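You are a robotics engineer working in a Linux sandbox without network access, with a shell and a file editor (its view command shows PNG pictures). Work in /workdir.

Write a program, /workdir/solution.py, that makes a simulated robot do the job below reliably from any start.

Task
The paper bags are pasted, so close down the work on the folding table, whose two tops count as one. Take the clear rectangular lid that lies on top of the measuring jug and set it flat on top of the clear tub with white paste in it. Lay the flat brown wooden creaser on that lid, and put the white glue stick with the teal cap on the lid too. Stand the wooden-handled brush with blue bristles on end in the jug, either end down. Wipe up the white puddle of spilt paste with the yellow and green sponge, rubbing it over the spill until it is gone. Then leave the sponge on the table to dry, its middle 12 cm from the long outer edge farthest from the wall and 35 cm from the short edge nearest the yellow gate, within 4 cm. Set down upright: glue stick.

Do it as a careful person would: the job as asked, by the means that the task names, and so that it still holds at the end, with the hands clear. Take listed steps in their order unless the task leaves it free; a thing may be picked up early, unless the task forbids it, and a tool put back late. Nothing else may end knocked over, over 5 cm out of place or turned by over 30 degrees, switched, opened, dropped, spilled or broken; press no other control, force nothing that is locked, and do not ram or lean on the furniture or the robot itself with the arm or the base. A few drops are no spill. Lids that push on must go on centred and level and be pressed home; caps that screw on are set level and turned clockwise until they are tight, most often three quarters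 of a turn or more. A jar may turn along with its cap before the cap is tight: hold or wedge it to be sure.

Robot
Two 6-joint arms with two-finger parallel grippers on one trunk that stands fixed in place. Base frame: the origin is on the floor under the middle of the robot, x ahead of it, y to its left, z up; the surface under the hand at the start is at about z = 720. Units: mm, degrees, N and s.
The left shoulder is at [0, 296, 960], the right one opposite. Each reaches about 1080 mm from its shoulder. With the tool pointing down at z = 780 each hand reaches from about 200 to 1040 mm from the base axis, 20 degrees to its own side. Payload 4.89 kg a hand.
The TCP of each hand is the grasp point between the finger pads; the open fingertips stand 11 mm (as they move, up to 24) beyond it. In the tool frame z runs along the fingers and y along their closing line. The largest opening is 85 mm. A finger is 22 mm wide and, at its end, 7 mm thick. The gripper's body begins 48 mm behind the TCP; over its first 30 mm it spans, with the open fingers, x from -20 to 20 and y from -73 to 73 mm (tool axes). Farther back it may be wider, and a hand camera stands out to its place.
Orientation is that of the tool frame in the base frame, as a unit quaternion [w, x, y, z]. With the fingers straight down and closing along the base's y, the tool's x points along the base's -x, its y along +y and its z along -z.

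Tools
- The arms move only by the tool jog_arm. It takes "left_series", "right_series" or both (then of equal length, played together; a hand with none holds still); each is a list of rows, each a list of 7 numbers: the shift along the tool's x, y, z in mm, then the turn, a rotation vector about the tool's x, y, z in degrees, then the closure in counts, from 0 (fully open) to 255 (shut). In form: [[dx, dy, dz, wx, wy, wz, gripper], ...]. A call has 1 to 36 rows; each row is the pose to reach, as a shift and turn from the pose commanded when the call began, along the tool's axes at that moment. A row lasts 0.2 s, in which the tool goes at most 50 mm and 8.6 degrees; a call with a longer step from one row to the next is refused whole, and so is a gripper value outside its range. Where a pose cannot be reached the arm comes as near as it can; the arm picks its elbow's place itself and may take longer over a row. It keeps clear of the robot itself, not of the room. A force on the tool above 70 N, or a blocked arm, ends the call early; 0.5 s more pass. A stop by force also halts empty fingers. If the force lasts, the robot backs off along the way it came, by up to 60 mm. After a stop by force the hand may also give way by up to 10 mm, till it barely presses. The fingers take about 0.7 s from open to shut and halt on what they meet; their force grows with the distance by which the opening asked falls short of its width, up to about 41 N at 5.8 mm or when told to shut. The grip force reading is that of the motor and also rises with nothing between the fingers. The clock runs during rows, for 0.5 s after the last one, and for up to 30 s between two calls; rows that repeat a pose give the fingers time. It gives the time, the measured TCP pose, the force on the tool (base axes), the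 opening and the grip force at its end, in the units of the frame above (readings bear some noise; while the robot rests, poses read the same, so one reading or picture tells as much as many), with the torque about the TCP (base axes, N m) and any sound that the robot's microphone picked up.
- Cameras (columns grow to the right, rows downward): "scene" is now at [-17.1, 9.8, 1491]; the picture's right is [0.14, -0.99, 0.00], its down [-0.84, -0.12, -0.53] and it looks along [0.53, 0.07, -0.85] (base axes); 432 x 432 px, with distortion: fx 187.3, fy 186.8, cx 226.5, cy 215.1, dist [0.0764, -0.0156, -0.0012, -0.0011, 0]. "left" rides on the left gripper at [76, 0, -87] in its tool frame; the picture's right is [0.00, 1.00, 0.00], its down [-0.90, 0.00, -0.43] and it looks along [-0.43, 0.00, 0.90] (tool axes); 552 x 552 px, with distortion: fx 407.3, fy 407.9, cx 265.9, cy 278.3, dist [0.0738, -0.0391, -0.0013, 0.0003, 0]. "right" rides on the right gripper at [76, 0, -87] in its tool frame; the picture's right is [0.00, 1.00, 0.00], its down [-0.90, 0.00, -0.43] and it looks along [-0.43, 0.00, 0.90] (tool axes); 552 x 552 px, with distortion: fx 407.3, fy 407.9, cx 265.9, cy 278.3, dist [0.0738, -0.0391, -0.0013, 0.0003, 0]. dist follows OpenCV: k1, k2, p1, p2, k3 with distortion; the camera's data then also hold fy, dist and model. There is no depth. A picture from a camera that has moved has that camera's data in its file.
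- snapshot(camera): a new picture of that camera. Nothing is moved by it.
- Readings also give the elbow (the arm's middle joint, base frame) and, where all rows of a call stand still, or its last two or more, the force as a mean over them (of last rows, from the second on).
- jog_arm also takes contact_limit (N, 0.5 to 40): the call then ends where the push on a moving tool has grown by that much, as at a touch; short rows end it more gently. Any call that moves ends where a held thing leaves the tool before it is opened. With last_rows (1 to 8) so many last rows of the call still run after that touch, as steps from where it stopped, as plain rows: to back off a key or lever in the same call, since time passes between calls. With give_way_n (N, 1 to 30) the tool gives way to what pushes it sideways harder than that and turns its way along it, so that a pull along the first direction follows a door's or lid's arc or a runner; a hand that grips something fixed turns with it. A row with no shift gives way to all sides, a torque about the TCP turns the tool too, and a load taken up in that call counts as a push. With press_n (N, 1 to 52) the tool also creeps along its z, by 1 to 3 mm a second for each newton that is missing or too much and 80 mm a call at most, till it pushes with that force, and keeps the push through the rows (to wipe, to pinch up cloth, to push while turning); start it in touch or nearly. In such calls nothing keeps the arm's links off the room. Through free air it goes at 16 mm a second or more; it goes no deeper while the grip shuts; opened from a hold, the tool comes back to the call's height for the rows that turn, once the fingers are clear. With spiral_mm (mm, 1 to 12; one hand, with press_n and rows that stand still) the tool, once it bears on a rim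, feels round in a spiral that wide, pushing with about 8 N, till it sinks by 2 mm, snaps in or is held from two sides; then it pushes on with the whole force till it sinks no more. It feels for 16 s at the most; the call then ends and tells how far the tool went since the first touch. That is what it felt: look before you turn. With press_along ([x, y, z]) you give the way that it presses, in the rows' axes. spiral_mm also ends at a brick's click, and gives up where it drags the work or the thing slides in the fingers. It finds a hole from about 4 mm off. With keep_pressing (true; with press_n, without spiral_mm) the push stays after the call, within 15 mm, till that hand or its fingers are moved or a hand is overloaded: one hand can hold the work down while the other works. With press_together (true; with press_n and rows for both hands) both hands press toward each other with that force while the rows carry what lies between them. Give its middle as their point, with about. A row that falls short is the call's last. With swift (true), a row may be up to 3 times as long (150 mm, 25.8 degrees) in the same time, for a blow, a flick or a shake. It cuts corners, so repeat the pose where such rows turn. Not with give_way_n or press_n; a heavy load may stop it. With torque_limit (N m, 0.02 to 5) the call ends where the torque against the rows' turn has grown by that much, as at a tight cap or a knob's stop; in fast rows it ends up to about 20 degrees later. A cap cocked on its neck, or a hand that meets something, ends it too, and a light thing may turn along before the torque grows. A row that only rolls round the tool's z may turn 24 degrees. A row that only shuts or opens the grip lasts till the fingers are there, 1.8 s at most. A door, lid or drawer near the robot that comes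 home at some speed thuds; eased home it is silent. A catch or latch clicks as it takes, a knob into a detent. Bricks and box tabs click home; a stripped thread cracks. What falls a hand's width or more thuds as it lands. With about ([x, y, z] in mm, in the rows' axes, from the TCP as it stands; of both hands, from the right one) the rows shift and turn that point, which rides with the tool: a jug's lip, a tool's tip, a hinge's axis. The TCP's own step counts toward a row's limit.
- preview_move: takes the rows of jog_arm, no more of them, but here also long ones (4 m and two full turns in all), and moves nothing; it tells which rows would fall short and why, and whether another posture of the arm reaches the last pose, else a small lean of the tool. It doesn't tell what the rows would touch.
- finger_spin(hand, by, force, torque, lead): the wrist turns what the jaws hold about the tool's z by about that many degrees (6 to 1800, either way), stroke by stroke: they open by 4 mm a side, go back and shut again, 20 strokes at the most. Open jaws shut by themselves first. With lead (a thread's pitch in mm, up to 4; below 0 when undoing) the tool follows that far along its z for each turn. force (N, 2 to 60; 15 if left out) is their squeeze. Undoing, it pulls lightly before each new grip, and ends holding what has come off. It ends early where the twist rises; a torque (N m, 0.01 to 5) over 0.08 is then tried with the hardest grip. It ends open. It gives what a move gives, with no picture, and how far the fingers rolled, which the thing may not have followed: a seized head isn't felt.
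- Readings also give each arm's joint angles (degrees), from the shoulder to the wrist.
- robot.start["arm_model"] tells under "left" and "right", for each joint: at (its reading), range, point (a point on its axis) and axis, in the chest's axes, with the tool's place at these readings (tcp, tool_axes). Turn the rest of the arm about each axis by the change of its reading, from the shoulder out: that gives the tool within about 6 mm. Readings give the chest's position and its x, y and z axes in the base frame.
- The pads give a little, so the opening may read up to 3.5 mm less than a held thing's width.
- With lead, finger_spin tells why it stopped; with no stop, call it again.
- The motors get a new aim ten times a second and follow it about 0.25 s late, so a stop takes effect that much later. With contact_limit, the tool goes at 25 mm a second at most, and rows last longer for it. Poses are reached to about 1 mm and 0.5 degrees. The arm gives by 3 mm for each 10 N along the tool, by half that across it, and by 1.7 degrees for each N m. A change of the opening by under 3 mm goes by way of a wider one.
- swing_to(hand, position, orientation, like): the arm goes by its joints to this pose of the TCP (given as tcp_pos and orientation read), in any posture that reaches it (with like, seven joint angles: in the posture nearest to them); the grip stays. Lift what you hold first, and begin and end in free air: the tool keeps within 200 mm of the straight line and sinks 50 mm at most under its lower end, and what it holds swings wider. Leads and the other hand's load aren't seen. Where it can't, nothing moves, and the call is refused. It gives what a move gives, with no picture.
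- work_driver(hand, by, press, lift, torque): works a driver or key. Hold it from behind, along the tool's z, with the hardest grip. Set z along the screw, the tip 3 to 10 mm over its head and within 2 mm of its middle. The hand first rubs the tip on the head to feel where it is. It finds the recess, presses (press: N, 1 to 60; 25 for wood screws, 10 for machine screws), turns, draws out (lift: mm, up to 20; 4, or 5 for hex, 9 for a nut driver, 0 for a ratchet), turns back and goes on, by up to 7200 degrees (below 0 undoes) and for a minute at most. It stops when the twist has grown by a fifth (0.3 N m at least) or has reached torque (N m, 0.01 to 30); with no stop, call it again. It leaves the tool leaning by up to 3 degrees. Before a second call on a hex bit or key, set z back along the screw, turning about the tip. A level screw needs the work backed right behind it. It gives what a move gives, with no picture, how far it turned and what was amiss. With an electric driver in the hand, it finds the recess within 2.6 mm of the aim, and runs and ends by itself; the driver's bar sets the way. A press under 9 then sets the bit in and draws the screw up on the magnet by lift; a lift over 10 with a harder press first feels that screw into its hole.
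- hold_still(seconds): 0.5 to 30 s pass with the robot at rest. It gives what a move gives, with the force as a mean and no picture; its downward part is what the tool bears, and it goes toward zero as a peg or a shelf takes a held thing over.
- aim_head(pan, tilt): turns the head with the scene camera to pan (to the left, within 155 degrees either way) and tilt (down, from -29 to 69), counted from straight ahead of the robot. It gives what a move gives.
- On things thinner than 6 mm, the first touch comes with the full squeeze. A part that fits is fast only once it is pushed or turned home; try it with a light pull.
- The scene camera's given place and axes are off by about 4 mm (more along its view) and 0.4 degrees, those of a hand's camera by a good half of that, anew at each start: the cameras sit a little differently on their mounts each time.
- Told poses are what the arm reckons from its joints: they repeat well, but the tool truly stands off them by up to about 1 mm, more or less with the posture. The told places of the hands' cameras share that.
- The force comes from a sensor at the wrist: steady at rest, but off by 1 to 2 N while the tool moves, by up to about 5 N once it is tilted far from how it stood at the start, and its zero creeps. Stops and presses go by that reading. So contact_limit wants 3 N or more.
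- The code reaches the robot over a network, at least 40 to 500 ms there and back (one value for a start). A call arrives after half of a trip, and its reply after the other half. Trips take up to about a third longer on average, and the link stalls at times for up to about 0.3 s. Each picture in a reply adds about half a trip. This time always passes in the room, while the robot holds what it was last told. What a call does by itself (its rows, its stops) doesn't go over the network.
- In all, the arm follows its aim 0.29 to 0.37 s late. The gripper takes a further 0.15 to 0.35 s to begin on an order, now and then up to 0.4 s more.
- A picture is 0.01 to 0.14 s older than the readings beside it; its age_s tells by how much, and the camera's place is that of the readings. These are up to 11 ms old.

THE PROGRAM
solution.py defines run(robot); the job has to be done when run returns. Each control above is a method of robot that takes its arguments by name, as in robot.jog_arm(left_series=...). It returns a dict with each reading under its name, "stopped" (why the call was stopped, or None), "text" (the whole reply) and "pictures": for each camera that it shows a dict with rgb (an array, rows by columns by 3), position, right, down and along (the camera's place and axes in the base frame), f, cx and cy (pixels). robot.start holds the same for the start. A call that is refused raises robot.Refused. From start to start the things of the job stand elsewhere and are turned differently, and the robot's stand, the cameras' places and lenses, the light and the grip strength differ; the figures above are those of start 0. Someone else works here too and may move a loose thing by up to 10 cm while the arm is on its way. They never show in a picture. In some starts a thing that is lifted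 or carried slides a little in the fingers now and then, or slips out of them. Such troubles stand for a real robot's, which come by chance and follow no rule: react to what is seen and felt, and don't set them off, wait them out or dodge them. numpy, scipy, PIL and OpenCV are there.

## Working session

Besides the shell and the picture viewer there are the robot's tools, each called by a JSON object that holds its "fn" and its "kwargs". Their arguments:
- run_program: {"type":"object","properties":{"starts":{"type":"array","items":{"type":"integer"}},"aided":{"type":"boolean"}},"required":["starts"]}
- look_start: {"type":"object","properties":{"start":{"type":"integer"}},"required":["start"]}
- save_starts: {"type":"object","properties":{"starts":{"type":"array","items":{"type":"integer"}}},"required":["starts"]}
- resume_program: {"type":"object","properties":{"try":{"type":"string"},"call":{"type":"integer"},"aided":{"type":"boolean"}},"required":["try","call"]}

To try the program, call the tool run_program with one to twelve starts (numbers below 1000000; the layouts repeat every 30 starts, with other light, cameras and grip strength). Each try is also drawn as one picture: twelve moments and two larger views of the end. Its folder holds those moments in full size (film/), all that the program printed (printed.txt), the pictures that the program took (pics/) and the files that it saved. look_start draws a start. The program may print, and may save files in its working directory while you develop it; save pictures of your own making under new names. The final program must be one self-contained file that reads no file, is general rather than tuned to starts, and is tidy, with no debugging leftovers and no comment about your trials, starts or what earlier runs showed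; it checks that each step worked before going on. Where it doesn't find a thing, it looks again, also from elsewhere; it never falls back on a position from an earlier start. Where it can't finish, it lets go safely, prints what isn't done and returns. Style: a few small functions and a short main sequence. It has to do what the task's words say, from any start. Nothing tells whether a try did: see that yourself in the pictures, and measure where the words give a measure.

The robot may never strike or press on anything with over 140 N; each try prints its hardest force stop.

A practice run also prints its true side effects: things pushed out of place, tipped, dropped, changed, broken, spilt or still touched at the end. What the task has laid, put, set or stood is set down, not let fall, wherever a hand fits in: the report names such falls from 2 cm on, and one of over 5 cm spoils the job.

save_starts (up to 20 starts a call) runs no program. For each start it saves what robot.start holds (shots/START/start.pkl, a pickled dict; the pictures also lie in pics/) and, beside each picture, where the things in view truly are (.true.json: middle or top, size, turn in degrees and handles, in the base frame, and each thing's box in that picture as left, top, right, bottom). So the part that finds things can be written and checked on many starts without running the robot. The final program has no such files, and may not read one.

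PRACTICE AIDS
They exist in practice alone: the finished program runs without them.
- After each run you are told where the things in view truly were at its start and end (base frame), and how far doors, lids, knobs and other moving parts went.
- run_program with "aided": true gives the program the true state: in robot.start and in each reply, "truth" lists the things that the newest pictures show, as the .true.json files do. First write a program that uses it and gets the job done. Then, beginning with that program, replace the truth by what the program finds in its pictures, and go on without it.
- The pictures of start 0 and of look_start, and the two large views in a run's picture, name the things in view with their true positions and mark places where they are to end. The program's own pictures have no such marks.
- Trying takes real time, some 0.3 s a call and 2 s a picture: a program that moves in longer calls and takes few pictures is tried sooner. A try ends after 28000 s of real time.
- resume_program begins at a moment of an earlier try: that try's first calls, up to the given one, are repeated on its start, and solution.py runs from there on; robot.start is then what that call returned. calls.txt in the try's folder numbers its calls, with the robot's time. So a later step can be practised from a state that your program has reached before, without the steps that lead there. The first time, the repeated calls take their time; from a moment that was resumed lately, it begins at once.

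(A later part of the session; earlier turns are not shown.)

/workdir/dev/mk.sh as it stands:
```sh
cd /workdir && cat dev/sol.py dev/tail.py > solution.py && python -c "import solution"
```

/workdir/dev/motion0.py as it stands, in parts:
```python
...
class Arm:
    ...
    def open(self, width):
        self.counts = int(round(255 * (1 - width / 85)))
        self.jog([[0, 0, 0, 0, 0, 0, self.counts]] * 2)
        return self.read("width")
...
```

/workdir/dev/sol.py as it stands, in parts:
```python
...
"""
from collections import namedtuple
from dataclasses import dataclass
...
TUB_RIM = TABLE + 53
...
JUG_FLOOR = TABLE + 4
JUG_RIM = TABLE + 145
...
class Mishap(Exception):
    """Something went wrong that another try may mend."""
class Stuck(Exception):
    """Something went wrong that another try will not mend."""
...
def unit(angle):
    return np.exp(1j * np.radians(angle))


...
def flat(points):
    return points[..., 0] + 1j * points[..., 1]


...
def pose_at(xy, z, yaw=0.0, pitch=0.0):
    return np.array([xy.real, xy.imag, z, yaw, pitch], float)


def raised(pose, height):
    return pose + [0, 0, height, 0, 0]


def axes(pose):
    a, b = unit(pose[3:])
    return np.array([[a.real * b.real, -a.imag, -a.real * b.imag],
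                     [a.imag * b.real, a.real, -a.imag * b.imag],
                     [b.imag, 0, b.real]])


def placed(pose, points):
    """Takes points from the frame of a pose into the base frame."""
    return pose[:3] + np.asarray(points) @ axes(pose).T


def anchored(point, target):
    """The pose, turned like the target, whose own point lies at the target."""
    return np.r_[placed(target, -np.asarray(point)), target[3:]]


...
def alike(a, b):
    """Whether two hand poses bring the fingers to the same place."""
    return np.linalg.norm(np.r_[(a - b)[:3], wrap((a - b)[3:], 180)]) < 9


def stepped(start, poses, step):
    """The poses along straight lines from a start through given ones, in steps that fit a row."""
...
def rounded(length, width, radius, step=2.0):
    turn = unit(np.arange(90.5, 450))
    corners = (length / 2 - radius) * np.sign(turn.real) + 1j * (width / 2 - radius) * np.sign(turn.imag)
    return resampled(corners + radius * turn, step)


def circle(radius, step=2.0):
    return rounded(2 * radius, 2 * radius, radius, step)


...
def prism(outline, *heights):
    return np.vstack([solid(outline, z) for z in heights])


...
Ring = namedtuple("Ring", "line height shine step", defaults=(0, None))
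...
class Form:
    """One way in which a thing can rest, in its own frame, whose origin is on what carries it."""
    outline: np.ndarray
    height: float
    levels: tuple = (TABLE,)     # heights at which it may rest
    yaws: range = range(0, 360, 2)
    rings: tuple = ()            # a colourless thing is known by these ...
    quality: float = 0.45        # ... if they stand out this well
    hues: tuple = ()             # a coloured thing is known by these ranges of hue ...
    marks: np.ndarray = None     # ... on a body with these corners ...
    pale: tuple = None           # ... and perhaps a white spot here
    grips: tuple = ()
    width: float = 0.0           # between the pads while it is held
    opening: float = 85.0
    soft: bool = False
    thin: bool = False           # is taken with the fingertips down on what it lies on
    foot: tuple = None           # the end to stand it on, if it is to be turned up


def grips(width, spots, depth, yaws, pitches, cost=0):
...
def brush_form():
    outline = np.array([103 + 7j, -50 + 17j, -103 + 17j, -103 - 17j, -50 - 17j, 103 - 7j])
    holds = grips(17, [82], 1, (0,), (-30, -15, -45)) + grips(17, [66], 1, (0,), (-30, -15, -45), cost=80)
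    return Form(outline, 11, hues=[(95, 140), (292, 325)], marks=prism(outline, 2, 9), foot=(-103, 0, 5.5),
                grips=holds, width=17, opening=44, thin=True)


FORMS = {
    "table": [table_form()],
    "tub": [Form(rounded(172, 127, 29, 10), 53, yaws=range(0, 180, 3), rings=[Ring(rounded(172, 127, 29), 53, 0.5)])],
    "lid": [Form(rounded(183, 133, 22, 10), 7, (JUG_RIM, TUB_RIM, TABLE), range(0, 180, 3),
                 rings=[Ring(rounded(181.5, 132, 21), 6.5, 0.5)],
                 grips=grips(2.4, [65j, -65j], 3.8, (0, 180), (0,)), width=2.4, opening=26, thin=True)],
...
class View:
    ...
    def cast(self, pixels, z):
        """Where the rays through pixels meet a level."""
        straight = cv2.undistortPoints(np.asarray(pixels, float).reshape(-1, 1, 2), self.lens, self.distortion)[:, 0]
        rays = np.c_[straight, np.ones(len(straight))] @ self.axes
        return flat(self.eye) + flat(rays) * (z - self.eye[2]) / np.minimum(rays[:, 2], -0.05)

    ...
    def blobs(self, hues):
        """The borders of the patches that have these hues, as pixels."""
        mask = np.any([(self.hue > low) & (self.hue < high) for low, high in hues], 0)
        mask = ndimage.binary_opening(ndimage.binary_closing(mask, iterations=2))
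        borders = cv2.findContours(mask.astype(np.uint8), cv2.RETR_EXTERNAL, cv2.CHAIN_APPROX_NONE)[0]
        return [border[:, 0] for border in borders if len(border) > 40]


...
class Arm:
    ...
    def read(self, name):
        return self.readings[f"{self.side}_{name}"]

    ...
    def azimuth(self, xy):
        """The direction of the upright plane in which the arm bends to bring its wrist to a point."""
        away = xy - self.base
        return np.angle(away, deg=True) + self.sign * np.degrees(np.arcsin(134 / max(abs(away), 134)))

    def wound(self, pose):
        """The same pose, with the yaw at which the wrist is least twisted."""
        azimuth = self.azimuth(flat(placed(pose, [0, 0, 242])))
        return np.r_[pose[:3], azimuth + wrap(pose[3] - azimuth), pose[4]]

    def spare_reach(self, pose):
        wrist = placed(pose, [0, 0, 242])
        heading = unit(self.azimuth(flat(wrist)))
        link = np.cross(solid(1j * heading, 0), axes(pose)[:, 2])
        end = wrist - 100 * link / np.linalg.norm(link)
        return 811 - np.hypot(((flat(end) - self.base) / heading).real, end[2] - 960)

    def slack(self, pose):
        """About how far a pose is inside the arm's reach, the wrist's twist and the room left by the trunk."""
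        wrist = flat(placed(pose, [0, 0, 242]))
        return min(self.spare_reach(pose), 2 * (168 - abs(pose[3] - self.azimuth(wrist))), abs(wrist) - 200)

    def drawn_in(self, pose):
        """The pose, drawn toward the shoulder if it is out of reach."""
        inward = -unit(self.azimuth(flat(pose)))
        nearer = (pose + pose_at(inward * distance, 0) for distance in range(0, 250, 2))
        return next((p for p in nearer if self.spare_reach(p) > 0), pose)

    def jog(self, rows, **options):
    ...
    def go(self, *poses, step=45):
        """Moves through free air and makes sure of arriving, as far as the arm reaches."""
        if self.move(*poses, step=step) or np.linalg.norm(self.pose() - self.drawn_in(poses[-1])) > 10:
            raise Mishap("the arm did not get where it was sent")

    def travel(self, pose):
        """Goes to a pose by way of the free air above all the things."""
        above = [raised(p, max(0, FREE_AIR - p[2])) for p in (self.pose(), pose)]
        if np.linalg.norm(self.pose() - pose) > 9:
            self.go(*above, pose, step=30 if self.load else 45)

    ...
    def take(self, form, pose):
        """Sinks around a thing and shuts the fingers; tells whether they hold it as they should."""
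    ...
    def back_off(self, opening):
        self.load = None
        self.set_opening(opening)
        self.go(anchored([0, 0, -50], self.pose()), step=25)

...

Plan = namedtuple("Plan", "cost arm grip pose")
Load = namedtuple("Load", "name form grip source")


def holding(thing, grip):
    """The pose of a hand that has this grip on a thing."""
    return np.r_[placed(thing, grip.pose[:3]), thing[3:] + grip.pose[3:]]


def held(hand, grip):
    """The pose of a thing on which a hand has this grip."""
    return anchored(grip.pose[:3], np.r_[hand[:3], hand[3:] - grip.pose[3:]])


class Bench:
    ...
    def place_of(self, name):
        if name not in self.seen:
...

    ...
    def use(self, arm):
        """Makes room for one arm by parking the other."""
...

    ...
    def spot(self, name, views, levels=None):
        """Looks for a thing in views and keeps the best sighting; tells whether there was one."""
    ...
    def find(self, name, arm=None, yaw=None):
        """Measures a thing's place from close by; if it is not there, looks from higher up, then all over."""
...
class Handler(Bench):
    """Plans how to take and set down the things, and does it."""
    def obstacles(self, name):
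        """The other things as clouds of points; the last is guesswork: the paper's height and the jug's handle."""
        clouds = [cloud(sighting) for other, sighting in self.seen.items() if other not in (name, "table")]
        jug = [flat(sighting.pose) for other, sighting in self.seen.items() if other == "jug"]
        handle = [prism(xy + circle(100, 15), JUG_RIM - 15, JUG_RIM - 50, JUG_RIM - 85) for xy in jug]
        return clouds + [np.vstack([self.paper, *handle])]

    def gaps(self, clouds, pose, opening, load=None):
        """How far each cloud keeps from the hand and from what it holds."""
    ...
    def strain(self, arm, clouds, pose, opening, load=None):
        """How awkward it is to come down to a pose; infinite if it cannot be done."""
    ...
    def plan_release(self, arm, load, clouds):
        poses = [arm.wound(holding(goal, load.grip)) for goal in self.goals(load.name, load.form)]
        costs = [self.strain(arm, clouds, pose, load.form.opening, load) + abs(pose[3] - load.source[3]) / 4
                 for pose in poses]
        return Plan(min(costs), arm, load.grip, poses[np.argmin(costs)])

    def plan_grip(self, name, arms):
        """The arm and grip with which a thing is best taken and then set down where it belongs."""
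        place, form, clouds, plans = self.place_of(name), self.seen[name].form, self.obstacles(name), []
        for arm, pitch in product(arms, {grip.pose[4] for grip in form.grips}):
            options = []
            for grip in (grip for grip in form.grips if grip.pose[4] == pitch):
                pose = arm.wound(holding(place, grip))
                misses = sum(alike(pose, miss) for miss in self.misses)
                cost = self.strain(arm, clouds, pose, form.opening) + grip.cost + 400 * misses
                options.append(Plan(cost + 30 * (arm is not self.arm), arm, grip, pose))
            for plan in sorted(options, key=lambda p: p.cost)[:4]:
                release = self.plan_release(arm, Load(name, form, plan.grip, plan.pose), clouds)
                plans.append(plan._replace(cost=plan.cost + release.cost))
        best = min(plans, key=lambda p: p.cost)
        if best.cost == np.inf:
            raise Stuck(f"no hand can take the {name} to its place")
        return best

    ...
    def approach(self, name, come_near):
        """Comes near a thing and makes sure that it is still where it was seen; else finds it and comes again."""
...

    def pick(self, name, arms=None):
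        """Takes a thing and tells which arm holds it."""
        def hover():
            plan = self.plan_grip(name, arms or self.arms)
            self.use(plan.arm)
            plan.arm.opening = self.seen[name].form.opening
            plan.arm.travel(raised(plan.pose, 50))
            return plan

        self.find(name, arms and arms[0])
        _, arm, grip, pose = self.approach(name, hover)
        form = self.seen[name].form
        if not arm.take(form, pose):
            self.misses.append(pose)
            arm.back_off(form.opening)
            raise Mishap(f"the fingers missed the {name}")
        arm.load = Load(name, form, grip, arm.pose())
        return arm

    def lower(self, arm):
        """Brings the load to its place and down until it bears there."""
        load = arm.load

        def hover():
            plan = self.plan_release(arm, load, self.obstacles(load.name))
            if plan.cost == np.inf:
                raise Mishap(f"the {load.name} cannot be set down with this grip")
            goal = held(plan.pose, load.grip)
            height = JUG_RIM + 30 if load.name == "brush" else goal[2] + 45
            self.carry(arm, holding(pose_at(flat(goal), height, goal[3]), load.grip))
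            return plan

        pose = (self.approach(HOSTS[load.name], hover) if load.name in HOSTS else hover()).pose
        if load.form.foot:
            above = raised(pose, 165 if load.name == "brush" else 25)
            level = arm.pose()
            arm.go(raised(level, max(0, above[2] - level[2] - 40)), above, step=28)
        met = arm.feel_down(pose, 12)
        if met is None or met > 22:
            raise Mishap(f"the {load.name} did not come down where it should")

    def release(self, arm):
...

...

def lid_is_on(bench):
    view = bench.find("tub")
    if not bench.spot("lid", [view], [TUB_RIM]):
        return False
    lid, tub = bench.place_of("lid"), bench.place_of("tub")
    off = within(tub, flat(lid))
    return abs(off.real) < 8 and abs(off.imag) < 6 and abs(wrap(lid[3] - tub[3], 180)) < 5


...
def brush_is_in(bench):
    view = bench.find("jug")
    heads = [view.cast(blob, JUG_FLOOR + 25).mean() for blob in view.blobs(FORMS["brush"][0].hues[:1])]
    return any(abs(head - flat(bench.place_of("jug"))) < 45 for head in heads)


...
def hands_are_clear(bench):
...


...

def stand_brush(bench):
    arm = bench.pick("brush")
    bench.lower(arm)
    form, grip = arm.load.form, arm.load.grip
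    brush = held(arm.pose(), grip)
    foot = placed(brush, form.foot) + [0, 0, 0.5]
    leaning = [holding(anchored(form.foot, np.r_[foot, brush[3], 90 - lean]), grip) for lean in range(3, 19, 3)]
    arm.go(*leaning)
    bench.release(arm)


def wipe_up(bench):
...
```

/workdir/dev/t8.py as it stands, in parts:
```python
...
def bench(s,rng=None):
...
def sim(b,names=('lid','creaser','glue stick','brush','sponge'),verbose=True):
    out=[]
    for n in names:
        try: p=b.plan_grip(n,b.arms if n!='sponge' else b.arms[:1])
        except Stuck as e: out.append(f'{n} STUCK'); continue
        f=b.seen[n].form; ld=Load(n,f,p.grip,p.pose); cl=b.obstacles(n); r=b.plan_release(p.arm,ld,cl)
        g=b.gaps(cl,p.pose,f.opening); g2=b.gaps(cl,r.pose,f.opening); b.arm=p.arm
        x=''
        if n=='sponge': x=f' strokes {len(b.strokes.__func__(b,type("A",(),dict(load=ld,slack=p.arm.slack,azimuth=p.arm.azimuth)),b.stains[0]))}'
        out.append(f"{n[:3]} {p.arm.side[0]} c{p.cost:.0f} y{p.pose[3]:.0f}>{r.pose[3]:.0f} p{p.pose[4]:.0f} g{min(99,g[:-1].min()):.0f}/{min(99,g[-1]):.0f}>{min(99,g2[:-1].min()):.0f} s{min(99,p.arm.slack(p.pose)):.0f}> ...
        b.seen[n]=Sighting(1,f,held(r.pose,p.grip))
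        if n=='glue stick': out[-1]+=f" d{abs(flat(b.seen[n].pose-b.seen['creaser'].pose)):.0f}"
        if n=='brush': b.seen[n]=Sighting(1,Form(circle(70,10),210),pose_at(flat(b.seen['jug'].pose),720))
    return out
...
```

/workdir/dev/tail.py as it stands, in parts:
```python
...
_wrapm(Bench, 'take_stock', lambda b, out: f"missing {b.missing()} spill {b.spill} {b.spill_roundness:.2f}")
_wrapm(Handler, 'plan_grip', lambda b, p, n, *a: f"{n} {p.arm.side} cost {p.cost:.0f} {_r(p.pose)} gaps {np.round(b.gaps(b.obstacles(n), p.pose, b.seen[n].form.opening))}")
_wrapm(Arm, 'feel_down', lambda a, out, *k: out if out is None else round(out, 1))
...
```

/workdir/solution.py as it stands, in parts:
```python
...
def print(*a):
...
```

```bash
cd /workdir && python - <<'E'
import re
s=open('dev/sol.py').read()
def rep(a,b,n=1):
    global s
    assert s.count(a)==n,(s.count(a),a)
    s=s.replace(a,b)

# lid ring with weighted corners
rep('''def circle(radius, step=2.0):
''','''def cornered(length, width, radius):
    """A rounded rectangle whose points lie four times as close in the corners as on the sides."""
    ring = rounded(length, width, radius, 1)
    in_corner = (abs(ring.real) > length / 2 - radius) & (abs(ring.imag) > width / 2 - radius)
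    return ring[in_corner | (np.arange(len(ring)) % 4 == 0)]


def circle(radius, step=2.0):
''')
rep('''rings=[Ring(rounded(181.5, 132, 21), 6.5, 0.5)],''','''rings=[Ring(cornered(181.5, 132, 21), 6.5, 0.5)], quality=0.43,''')

# reverse brush
rep('''    foot: tuple = None           # the end to stand it on, if it is to be turned up
''','''    foot: tuple = None           # the end to stand it on, if it is to be turned up
    reverse: "Form" = None       # the same turned end for end, if either end may be down
''')
rep('''    holds = grips(17, [82], 1, (0,), (-30, -15, -45)) + grips(17, [66], 1, (0,), (-30, -15, -45), cost=80)
    return Form(outline, 11, hues=[(95, 140), (292, 325)], marks=prism(outline, 2, 9), foot=(-103, 0, 5.5),
                grips=holds, width=17, opening=44, thin=True)
''','''    by_handle = grips(17, [82], 1, (0,), (-30, -15, -45)) + grips(17, [66], 1, (0,), (-30, -15, -45), cost=80)
    by_ferrule = grips(35, [54], 1, (0,), (-45, -30), cost=250)
    common = dict(height=11, hues=[(95, 140), (292, 325)], foot=(-103, 0, 5.5), thin=True)
    return Form(outline, marks=prism(outline, 2, 9), grips=by_handle, width=17, opening=44,
                reverse=Form(-outline, grips=by_ferrule, width=35, opening=56, **common), **common)
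''')

# reach
rep('''    def spare_reach(self, pose):
        wrist''','''    def spare_reach(self, pose):
        """How far the arm is from being fully stretched or fully folded."""
        wrist''')
rep('''        return 811 - np.hypot(((flat(end) - self.base) / heading).real, end[2] - 960)
''','''        stretch = np.hypot(((flat(end) - self.base) / heading).real, end[2] - 960)
        return min(811 - stretch, stretch - 170)
''')
rep('''    def drawn_in(self, pose):
        """The pose, drawn toward the shoulder if it is out of reach."""
        inward = -unit(self.azimuth(flat(pose)))
        nearer = (pose + pose_at(inward * distance, 0) for distance in range(0, 250, 2))
        return next((p for p in nearer if self.spare_reach(p) > 0), pose)
''','''    def in_reach(self, pose):
        """The pose, shifted toward the shoulder or away from it if it is out of reach."""
        outward = unit(self.azimuth(flat(pose)))
        shifted = (pose + pose_at(outward * distance, 0) for distance in sorted(range(-250, 150, 2), key=abs))
        return next((p for p in shifted if self.spare_reach(p) > 0), pose)
''')
s=s.replace('drawn_in','in_reach')

# plans carry the load
rep('''Plan = namedtuple("Plan", "cost arm grip pose")
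Load = namedtuple("Load", "name form grip source")
''','''Load = namedtuple("Load", "name form grip source")
Plan = namedtuple("Plan", "cost arm load pose")
''')
rep('''        return Plan(min(costs), arm, load.grip, poses[np.argmin(costs)])
''','''        return Plan(min(costs), arm, load, poses[np.argmin(costs)])

    def loads(self, name, arm):
        """Yields the ways in which an arm may hold a thing where it lies."""
        _, form, place = self.seen[name]
        while form:
            for grip in form.grips:
                yield Load(name, form, grip, arm.wound(holding(place, grip)))
            form, place = form.reverse, place + [0, 0, 0, 180, 0]
''')
a=s.index('        place, form, clouds, plans = self.place_of(name)')
b=s.index('        best = min(plans, key=lambda p: p.cost)')
s=s[:a]+'''        clouds, options, plans = self.obstacles(name), defaultdict(list), []
        for arm in arms:
            for load in self.loads(name, arm):
                cost = self.strain(arm, clouds, load.source, load.form.opening) + load.grip.cost
                cost += 400 * sum(alike(load.source, miss) for miss in self.misses) + 30 * (arm is not self.arm)
                options[arm, load.source[4]].append(Plan(cost, arm, load, load.source))
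        for similar in options.values():
            for plan in sorted(similar, key=lambda p: p.cost)[:4]:
                plans.append(plan._replace(cost=plan.cost + self.plan_release(plan.arm, plan.load, clouds).cost))
'''+s[b:]
rep('from collections import namedtuple','from collections import defaultdict, namedtuple')
a=s.index('    def pick(self, name, arms=None):')
b=s.index('    def lower(self, arm):')
s=s[:a]+'''    def pick(self, name, arms=None):
        """Takes a thing and tells which arm holds it."""
        def hover():
            plan = self.plan_grip(name, arms or self.arms)
            self.use(plan.arm)
            plan.arm.opening = plan.load.form.opening
            try:
                plan.arm.travel(raised(plan.pose, 50))
            except Mishap:
                self.misses.append(plan.pose)
                raise
            return plan

        self.find(name, arms and arms[0])
        _, arm, load, pose = self.approach(name, hover)
        if not arm.take(load.form, pose):
            self.misses.append(pose)
            arm.back_off(load.form.opening)
            raise Mishap(f"the fingers missed the {name}")
        arm.load = load._replace(source=arm.pose())
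        return arm

'''+s[b:]

rep('''        """The other things as clouds of points; the last is guesswork: the paper's height and the jug's handle."""''',
    '''        """The other things as clouds of points; the last is the paper, the jug's rim and where its handle may be."""''')
rep('''        return clouds + [np.vstack([self.paper, *handle])]''','''        return clouds + [np.vstack([self.paper, *handle, *[prism(xy + circle(61, 8), JUG_RIM) for xy in jug]])]''')

rep('''def lid_is_on(bench):
    view = bench.find("tub")
    if not bench.spot("lid", [view], [TUB_RIM]):
        return False
''','''def jug_is_covered(bench):
    return bench.place_of("lid")[2] == JUG_RIM


def lid_is_on(bench):
    if jug_is_covered(bench) or not bench.spot("lid", [bench.find("tub")], [TUB_RIM]):
        return False
''')
rep('''    view = bench.find("jug")
    heads = [view.cast(blob, JUG_FLOOR + 25).mean() for blob in view.blobs(FORMS["brush"][0].hues[:1])]
    return any(abs(head - flat(bench.place_of("jug"))) < 45 for head in heads)
''','''    """The brush's colours show over the jug's floor, and not because it lies across the rim."""
    if jug_is_covered(bench):
        raise Stuck("the lid is still on the jug")
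    view = bench.find("jug")
    borders = [view.cast(blob, JUG_FLOOR) for blob in view.blobs(FORMS["brush"][0].hues)]
    shows = any(abs(border - flat(bench.place_of("jug"))).min() < 45 for border in borders)
    return shows and not bench.spot("brush", [view], [JUG_RIM])
''')
rep('''def stand_brush(bench):
    arm = bench.pick("brush")
    bench.lower(arm)
    form, grip = arm.load.form, arm.load.grip
    brush = held(arm.pose(), grip)
    foot = placed(brush, form.foot) + [0, 0, 0.5]
    leaning = [holding(anchored(form.foot, np.r_[foot, brush[3], 90 - lean]), grip) for lean in range(3, 19, 3)]
    arm.go(*leaning)
    bench.release(arm)
''','''def stand_brush(bench):
    """Stands the brush on the jug's floor and leans it toward the rim as far as there is room for the hand."""
    arm = bench.pick("brush")
    bench.lower(arm)
    form, grip, jug = arm.load.form, arm.load.grip, bench.obstacles("brush")[-1:]
    brush = held(arm.pose(), grip)
    foot = placed(brush, form.foot) + [0, 0, 0.5]
    leaning = [holding(anchored(form.foot, np.r_[foot, brush[3], 90 - lean]), grip) for lean in range(3, 19, 3)]
    arm.go(arm.pose(), *takewhile(lambda pose: bench.gaps(jug, pose, form.opening)[0] > 8, leaning))
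    bench.release(arm)
''')
open('dev/sol.py','w').write(s)
t=open('dev/t8.py').read()
t=t.replace("f=b.seen[n].form; ld=Load(n,f,p.grip,p.pose)","ld=p.load; f=ld.form").replace("held(r.pose,p.grip)","held(r.pose,ld.grip)").replace("p{p.pose[4]:.0f} g","p{p.pose[4]:.0f} w{f.width:.0f} g")
open('dev/t8.py','w').write(t)
t=open('dev/tail.py').read()
t=t.replace("b.seen[n].form.opening))}\")","p.load.form.opening))} w{p.load.form.width:.0f}\")")
open('dev/tail.py','w').write(t)
E
cd dev && python t8.py
```

```text
0 lid r c1008 y-113>7 p0 w2 g10/7>11 s99>99    | cre l c1349 y66>7 p0 w67 g23/99>8 s99>99     | glu l c1220 y-32>-83 p0 w25 g99/29>54 s99>99 d85 | bru r c1321 y-148>-15 p-45 w35 g66/60>3 s23>99 | spo l c112 y-101>-90 p0 w48 g82/99>62 s99>99 strokes 96 3.3s
1 lid r c1097 y85>83 p0 w2 g8/6>11 s99>77      | cre l c1431 y-52>-37 p0 w67 g68/5>3 s99>99   | glu l c1385 y91>8 p15 w25 g73/8>44 s97>99 d63 | bru r c975 y38>0 p-30 w17 g30/93>22 s99>28   | spo l c67 y-45>-30 p0 w48 g71/99>90 s99>99 strokes 96 2.4s
2 lid r c997 y8>88 p0 w2 g9/7>11 s99>50        | cre l c2892 y-16>-32 p20 w67 g-4/99>12 s99>99 | glu l c1265 y0>-17 p0 w25 g82/52>54 s99>99 d85 | bru r c1084 y86>0 p-30 w17 g17/99>22 s99>99  | spo l c110 y30>-30 p0 w48 g34/99>52 s99>99 strokes 96 2.7s
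3 lid r c977 y-59>-2 p0 w2 g10/7>11 s99>39     | cre l c1410 y-88>-32 p10 w67 g99/99>3 s99>31 | glu l c1332 y-20>-17 p30 w25 g29/99>43 s99>55 d85 | bru r c1200 y194>0 p-30 w17 g99/99>22 s6>99  | spo l c121 y55>-30 p0 w48 g99/99>99 s99>99 strokes 96 1.5s
4 lid r c1041 y79>74 p0 w2 g9/7>11 s99>99      | cre l c1377 y38>14 p10 w67 g99/17>4 s99>99   | glu l c1320 y88>29 p15 w25 g99/14>49 s99>99 d85 | bru r c1011 y-98>0 p-30 w17 g97/60>22 s58>99 | spo l c165 y-70>-60 p0 w48 g18/99>99 s99>99 strokes 96 2.8s
5 lid r c1002 y-63>-12 p0 w2 g9/7>11 s99>99    | cre l c1480 y-82>-72 p0 w67 g99/2>3 s99>99   | glu l c1222 y-12>-42 p0 w25 g28/44>54 s99>99 d85 | bru r c1243 y-94>-15 p-45 w17 g20/0>23 s99>99 | spo l c118 y-63>0 p0 w48 g34/90>52 s99>99 strokes 96 2.9s
6 lid r c997 y-30>-79 p0 w2 g9/7>11 s99>99     | cre r c1458 y-52>11 p-20 w67 g21/99>9 s99>99 | glu l c1290 y44>-34 p0 w25 g99/30>54 s99>99 d85 | bru r c1029 y-133>-15 p-30 w17 g90/99>22 s60>99 | spo l c128 y-89>-0 p0 w48 g99/99>52 s99>99 strokes 96 3.1s
7 lid r c1064 y-79>-64 p0 w2 g9/7>11 s99>90    | cre l c1349 y-23>-4 p0 w67 g20/37>3 s99>99   | glu l c1205 y3>-4 p0 w25 g41/37>54 s99>98 d85 | bru r c1010 y107>30 p-30 w17 g43/43>22 s99>99 | spo l c576 y-45>-0 p0 w48 g9/64>44 s99>99 strokes 96 3.7s
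8 lid r c1078 y103>-36 p0 w2 g9/7>11 s99>65    | cre l c1321 y32>24 p0 w67 g39/35>10 s99>99   | glu l c1257 y33>24 p0 w25 g78/22>54 s99>93 d85 | bru r c1015 y129>15 p-30 w17 g47/55>22 s99>99 | spo l c84 y-55>-30 p0 w48 g67/82>47 s99>99 strokes 96 2.3s
9 lid r c1012 y102>46 p0 w2 g9/7>11 s99>99     | cre l c1342 y-88>-44 p0 w67 g99/36>6 s99>99  | glu l c1328 y-86>-29 p0 w25 g99/12>54 s99>99 d85 | bru r c1005 y-102>-15 p-30 w17 g71/48>22 s73>99 | spo l c203 y3>-30 p0 w48 g52/41>44 s99>99 strokes 96 2.8s
10 lid r c997 y105>57 p0 w2 g10/7>11 s99>99     | cre l c1356 y18>-3 p10 w67 g84/24>4 s99>99   | glu l c1297 y90>-3 p0 w25 g88/10>54 s99>99 d85 | bru r c1019 y119>0 p-30 w17 g85/66>22 s58>57 | spo l c138 y-82>-60 p0 w48 g71/99>98 s99>99 strokes 96 2.7s
11 lid r c1056 y58>91 p0 w2 g8/6>11 s99>99      | cre l c1347 y-96>-29 p0 w67 g26/33>10 s99>99 | glu l c1248 y-5>-29 p0 w25 g28/50>54 s99>99 d85 | bru r c1079 y-137>-15 p-30 w17 g18/65>22 s28>87 | spo l c134 y-77>-60 p0 w48 g99/99>98 s99>99 strokes 96 3.0s
12 lid r c1005 y88>122 p0 w2 g10/7>11 s99>99    | cre l c1318 y18>2 p0 w67 g56/96>3 s99>99     | glu l c1183 y-8>-28 p0 w25 g41/30>54 s99>62 d85 | bru r c1010 y-104>-0 p-30 w17 g74/53>22 s99>99 | spo l c87 y35>-30 p0 w48 g99/99>89 s99>99 strokes 96 3.0s
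13 lid r c1027 y90>90 p0 w2 g9/7>11 s99>99      | cre l c1338 y26>-0 p0 w67 g99/17>6 s99>99    | glu l c1327 y6>-0 p0 w25 g99/6>54 s36>81 d85 | bru r c1141 y-126>-15 p-30 w17 g77/41>10 s21>99 | spo l c94 y-4>-30 p0 w48 g45/99>66 s99>99 strokes 96 3.8s
14 lid r c1018 y91>48 p0 w2 g9/7>11 s99>99      | cre l c1335 y-21>-12 p0 w67 g99/57>3 s99>74  | glu l c1534 y87>63 p15 w25 g99/1>49 s98>96 d85 | bru r c1050 y-132>-15 p-30 w17 g99/77>22 s19>99 | spo l c132 y-20>-30 p0 w48 g99/99>23 s99>99 strokes 96 3.2s
15 lid r c1049 y112>104 p0 w2 g9/7>11 s99>99    | cre l c1334 y-64>-46 p0 w67 g65/35>3 s99>99  | glu l c1249 y-39>-16 p0 w25 g27/93>54 s99>99 d85 | bru r c1289 y-111>0 p-45 w35 g79/65>1 s52>99 | spo l c111 y-82>-30 p0 w48 g31/99>53 s99>99 strokes 96 4.2s
16 lid r c953 y-4>22 p0 w2 g10/7>11 s99>61      | cre l c1323 y-42>-38 p0 w67 g99/52>3 s99>99  | glu l c1257 y2>-38 p0 w25 g71/43>54 s98>64 d85 | bru r c1009 y-88>-15 p-30 w17 g41/73>22 s99>99 | spo l c106 y-84>-60 p0 w48 g43/99>99 s99>99 strokes 96 3.6s
17 lid r c1006 y15>77 p0 w2 g9/7>11 s99>51      | cre l c1458 y-44>-43 p0 w67 g17/9>3 s93>99   | glu l c1300 y35>-13 p15 w25 g99/19>45 s47>99 d85 | bru r c1000 y85>45 p-30 w17 g29/95>22 s99>40 | spo l c118 y-53>-60 p0 w48 g86/99>88 s99>99 strokes 96 3.4s
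18 lid r c1007 y20>101 p0 w2 g9/7>11 s99>99     | cre l c1311 y-23>-19 p0 w67 g37/70>9 s99>99  | glu l c1256 y62>-34 p0 w25 g99/23>54 s99>99 d85 | bru r c1015 y-87>-45 p-30 w17 g22/57>21 s68>70 | spo l c121 y-57>-60 p0 w48 g36/99>47 s99>99 strokes 96 3.8s
19 lid r c1052 y81>90 p0 w2 g9/6>11 s99>99      | cre l c1330 y42>0 p0 w67 g99/78>6 s99>99     | glu l c1288 y4>-45 p15 w25 g99/17>48 s66>99 d85 | bru r c1013 y103>-0 p-30 w17 g96/99>22 s99>99 | spo l c200 y-91>-90 p0 w48 g39/60>52 s99>99 strokes 85 3.3s
20 lid r c1022 y118>61 p0 w2 g9/7>11 s95>99     | cre l c1330 y40>1 p0 w67 g67/80>7 s99>99     | glu l c1237 y-51>-29 p0 w25 g99/31>54 s71>99 d85 | bru r c1150 y-73>-15 p-30 w17 g31/0>22 s99>99 | spo l c102 y3>-30 p0 w48 g60/99>25 s99>99 strokes 96 2.6s
21 lid r c986 y76>83 p0 w2 g9/7>11 s99>99       | cre l c1358 y86>53 p0 w67 g99/21>4 s99>99    | glu l c1295 y17>-7 p0 w25 g99/20>54 s99>99 d85 | bru r c1268 y70>30 p-45 w35 g51/29>4 s99>37  | spo l c101 y-78>-60 p0 w48 g99/99>68 s99>99 strokes 96 2.6s
22 lid r c995 y-92>11 p0 w2 g10/7>11 s99>99     | cre l c1309 y-3>-19 p0 w67 g28/69>4 s99>99   | glu l c1273 y68>-19 p0 w25 g93/23>54 s99>99 d85 | bru r c1031 y148>120 p-30 w17 g32/76>22 s99>45 | spo l c111 y29>-30 p0 w48 g64/99>41 s99>99 strokes 96 2.5s
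23 lid r c998 y-57>-16 p0 w2 g9/6>11 s99>99     | cre l c1564 y112>74 p-10 w67 g99/4>8 s25>99  | glu l c1303 y12>-16 p0 w25 g99/31>54 s99>33 d85 | bru r c1004 y88>-0 p-30 w17 g53/50>22 s99>99 | spo l c128 y6>-0 p0 w48 g39/99>51 s99>99 strokes 96 3.0s
24 lid r c1004 y94>76 p0 w2 g10/7>11 s99>46     | cre l c1338 y-66>-44 p0 w67 g99/27>9 s99>99  | glu l c1213 y13>-44 p0 w25 g36/26>54 s49>99 d85 | bru r c1022 y-113>0 p-30 w17 g62/26>22 s70>99 | spo l c71 y-49>-30 p0 w48 g52/99>35 s99>99 strokes 96 3.1s
25 lid r c1012 y37>16 p0 w2 g9/7>11 s99>99      | cre l c1430 y114>16 p0 w67 g23/9>8 s99>99    | glu l c1197 y22>16 p0 w25 g99/26>54 s99>99 d85 | bru r c1042 y173>0 p-30 w17 g32/50>22 s50>72 | spo l c94 y-26>-30 p0 w48 g24/93>99 s99>99 strokes 94 3.1s
26 lid r c1021 y103>-23 p0 w2 g9/7>11 s99>99    | cre l c1309 y-6>-23 p0 w67 g54/50>8 s99>99   | glu l c1248 y-19>-8 p0 w25 g36/71>54 s99>94 d85 | bru r c1055 y64>-0 p-30 w17 g31/9>22 s99>86  | spo l c142 y-112>-90 p0 w48 g76/99>70 s99>99 strokes 96 3.1s
27 lid r c1030 y118>90 p0 w2 g9/7>11 s99>99     | cre l c1324 y-47>-30 p0 w67 g99/55>9 s99>99  | glu l c1228 y-25>15 p0 w25 g99/26>54 s99>99 d85 | bru r c1339 y2>0 p-30 w17 g14/-5>22 s99>61   | spo l c108 y-91>-60 p0 w48 g49/99>65 s99>99 strokes 96 3.9s
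28 lid r c970 y-18>21 p0 w2 g9/8>11 s99>99      | cre l c1357 y40>21 p0 w67 g99/14>8 s45>96    | glu l c1247 y-51>-54 p0 w25 g30/76>54 s99>99 d85 | bru r c980 y-16>-30 p-30 w17 g40/21>22 s99>60 | spo l c92 y-53>-60 p0 w48 g95/99>69 s99>99 strokes 96 3.2s
29 lid r c1017 y43>67 p0 w2 g10/6>11 s99>99     | cre l c1328 y41>7 p0 w67 g74/99>10 s99>99    | glu l c1244 y-1>-23 p0 w25 g77/36>54 s99>99 d85 | bru r c1277 y104>15 p-45 w35 g37/88>2 s99>99 | spo l c90 y-94>-90 p0 w48 g40/99>24 s99>99 strokes 96 3.9s
```

```bash
cd /workdir
cat dev/sol.py > solution.py && cat >> solution.py <<'E'

import pickle
def run(robot):
    b = Handler(robot); rng = np.random.default_rng(0); out = []
    hands_are_clear(b)
    for arm in b.arms:
        n = 0
        here, frame = arm.pose(), arm.frame()
        while n < 260:
            p = arm.wound(np.array([rng.uniform(250, 950), rng.uniform(-650, 650), 0, rng.uniform(-180, 180), rng.choice([-45, -30, -15, 0, 20, 45, 60, 75])]))
            p[2] = 905 if p[4] > 40 else 747
            s = min(arm.slack(p), arm.slack(raised(p, 50)))
            wrist = flat(placed(p, [0, 0, 242]))
            if s < 0 or (s > 50 and abs(wrist) > 380 and rng.random() > 0.1): continue
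            path = [arm.in_reach(q) for q in stepped(here, [raised(p, max(975, p[2] + 165) - p[2]), p], 45)]
            path = np.array(path[:0:-2][::-1] if len(path) > 36 else path)[-36:]
            turns = Rotation.from_matrix([frame.T @ axes(q) * [-1, 1, -1] for q in path]).as_rotvec(degrees=True)
            rows = [[*map(float, r), 0] for r in np.c_[(path[:, :3] - here[:3]) @ frame, turns]]
            try:
                r = robot.preview_move(**{f"{arm.side}_series": rows}); text = r["text"]
            except robot.Refused as e:
                text = "REFUSED " + str(e)
            out.append((arm.side, p, s, path, text)); n += 1
    pickle.dump(out, open("prev.pkl", "wb"))
E
python -c "import solution"
```

```text
(no output)
```

{"fn": "run_program", "kwargs": {"starts": [0], "aided": true}}

```text
start 0: the program ran to its end; ended at 108 s after 522 calls; force stops 0; side effects: sponge was laid on the spill, not wiped over it; picture: runs/015_start0/film.png
truly, at the start (base frame, mm): tub lid middle [593.0, -364.0, 868.0], turned 67.0 degrees; paste tub middle [646.0, 68.0, 747.0], turned -173.0 degrees; wooden creaser middle [626.0, 226.0, 724.0], turned 30.0 degrees; glue stick middle [854.0, 260.0, 768.0], turned 28.0 degrees; paste brush middle [557.0, -116.0, 726.0], turned -148.0 degrees; measuring jug middle [599.0, -351.0, 792.0], turned 67.0 degrees; sponge middle [385.0, -2.0, 736.0]; folding table top [761.0, 150.0, 720.0], turned -90.0 degrees
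truly, at the end (base frame, mm): tub lid middle [593.0, -364.0, 868.0], turned 67.0 degrees; paste tub middle [646.0, 68.0, 747.0], turned -173.0 degrees; wooden creaser middle [626.0, 226.0, 724.0], turned 30.0 degrees; glue stick middle [854.0, 260.0, 768.0], turned 28.0 degrees; paste brush middle [557.0, -116.0, 726.0], turned -148.0 degrees; measuring jug middle [599.0, -351.0, 792.0], turned 67.0 degrees; sponge middle [385.0, -2.0, 736.0]; folding table top [761.0, 150.0, 720.0], turned -90.0 degrees
```

```bash
cd /workdir && cp dev/sol.py solution.py && cd dev && python - <<'E'
import pickle, numpy as np, re, collections
np.set_printoptions(suppress=True,linewidth=200,precision=0)
O=pickle.load(open('/workdir/runs/015_start0/prev.pkl','rb'))
C=collections.Counter(re.sub(r'[-\d.]+','#',t)[:200] for *_,t in O)
for k,v in C.most_common(14): print(v,repr(k))
E
```

```text
437 'every row is in reach'
5 'right hand would fall short: row #, #, #, #, #, #, #, #, #, # (row #: joint # at its end (# is at the shoulder); short by # mm and # degrees; another posture of the arm reaches the last pose)'
4 'left hand would fall short: row #, #, #, #, #, #, # (row #: joint # at its end (# is at the shoulder); short by # mm and # degrees; another posture of the arm reaches the last pose)'
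4 'right hand would fall short: row #, #, #, #, #, #, #, # (row #: joint # at its end (# is at the shoulder); short by # mm and # degrees; another posture of the arm reaches the last pose)'
3 'left hand would fall short: row #, #, #, #, #, # (row #: joint # at its end (# is at the shoulder); short by # mm and # degrees; another posture of the arm reaches the last pose)'
3 'left hand would fall short: row #, #, #, #, #, #, #, #, #, # (row #: joint # at its end (# is at the shoulder); short by # mm and # degrees; another posture of the arm reaches the last pose)'
3 'left hand would fall short: row #, #, #, #, #, #, #, # (row #: joint # at its end (# is at the shoulder); short by # mm and # degrees; another posture of the arm reaches the last pose)'
3 'left hand would fall short: row #, #, #, #, # (row #: joint # at its end (# is at the shoulder); short by # mm and # degrees; another posture of the arm reaches the last pose)'
3 'left hand would fall short: row #, #, #, #, #, #, # (row #: the arm would meet the other arm; short by # mm and # degrees; another posture of the arm reaches the last pose)'
3 'right hand would fall short: row #, #, #, #, #, #, #, #, # (row #: joint # at its end (# is at the shoulder); short by # mm and # degrees; another posture of the arm reaches the last pose)'
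3 'right hand would fall short: row # (row #: joint # at its end (# is at the shoulder); short by # mm and # degrees; another posture of the arm reaches the last pose)'
3 'right hand would fall short: row #, #, #, #, # (row #: joint # at its end (# is at the shoulder); short by # mm and # degrees; another posture of the arm reaches the last pose)'
2 'left hand would fall short: row #, #, #, #, # (row #: the arm would meet the other arm; short by # mm and # degrees; no clear posture reaches the last pose from here; it does with the tool turned by ['
2 "left hand would fall short: row #, #, #, #, #, # (row #: the arm would meet the robot's body; short by # mm and # degrees; no clear posture reaches the last pose from here; it does with the tool turne"
```

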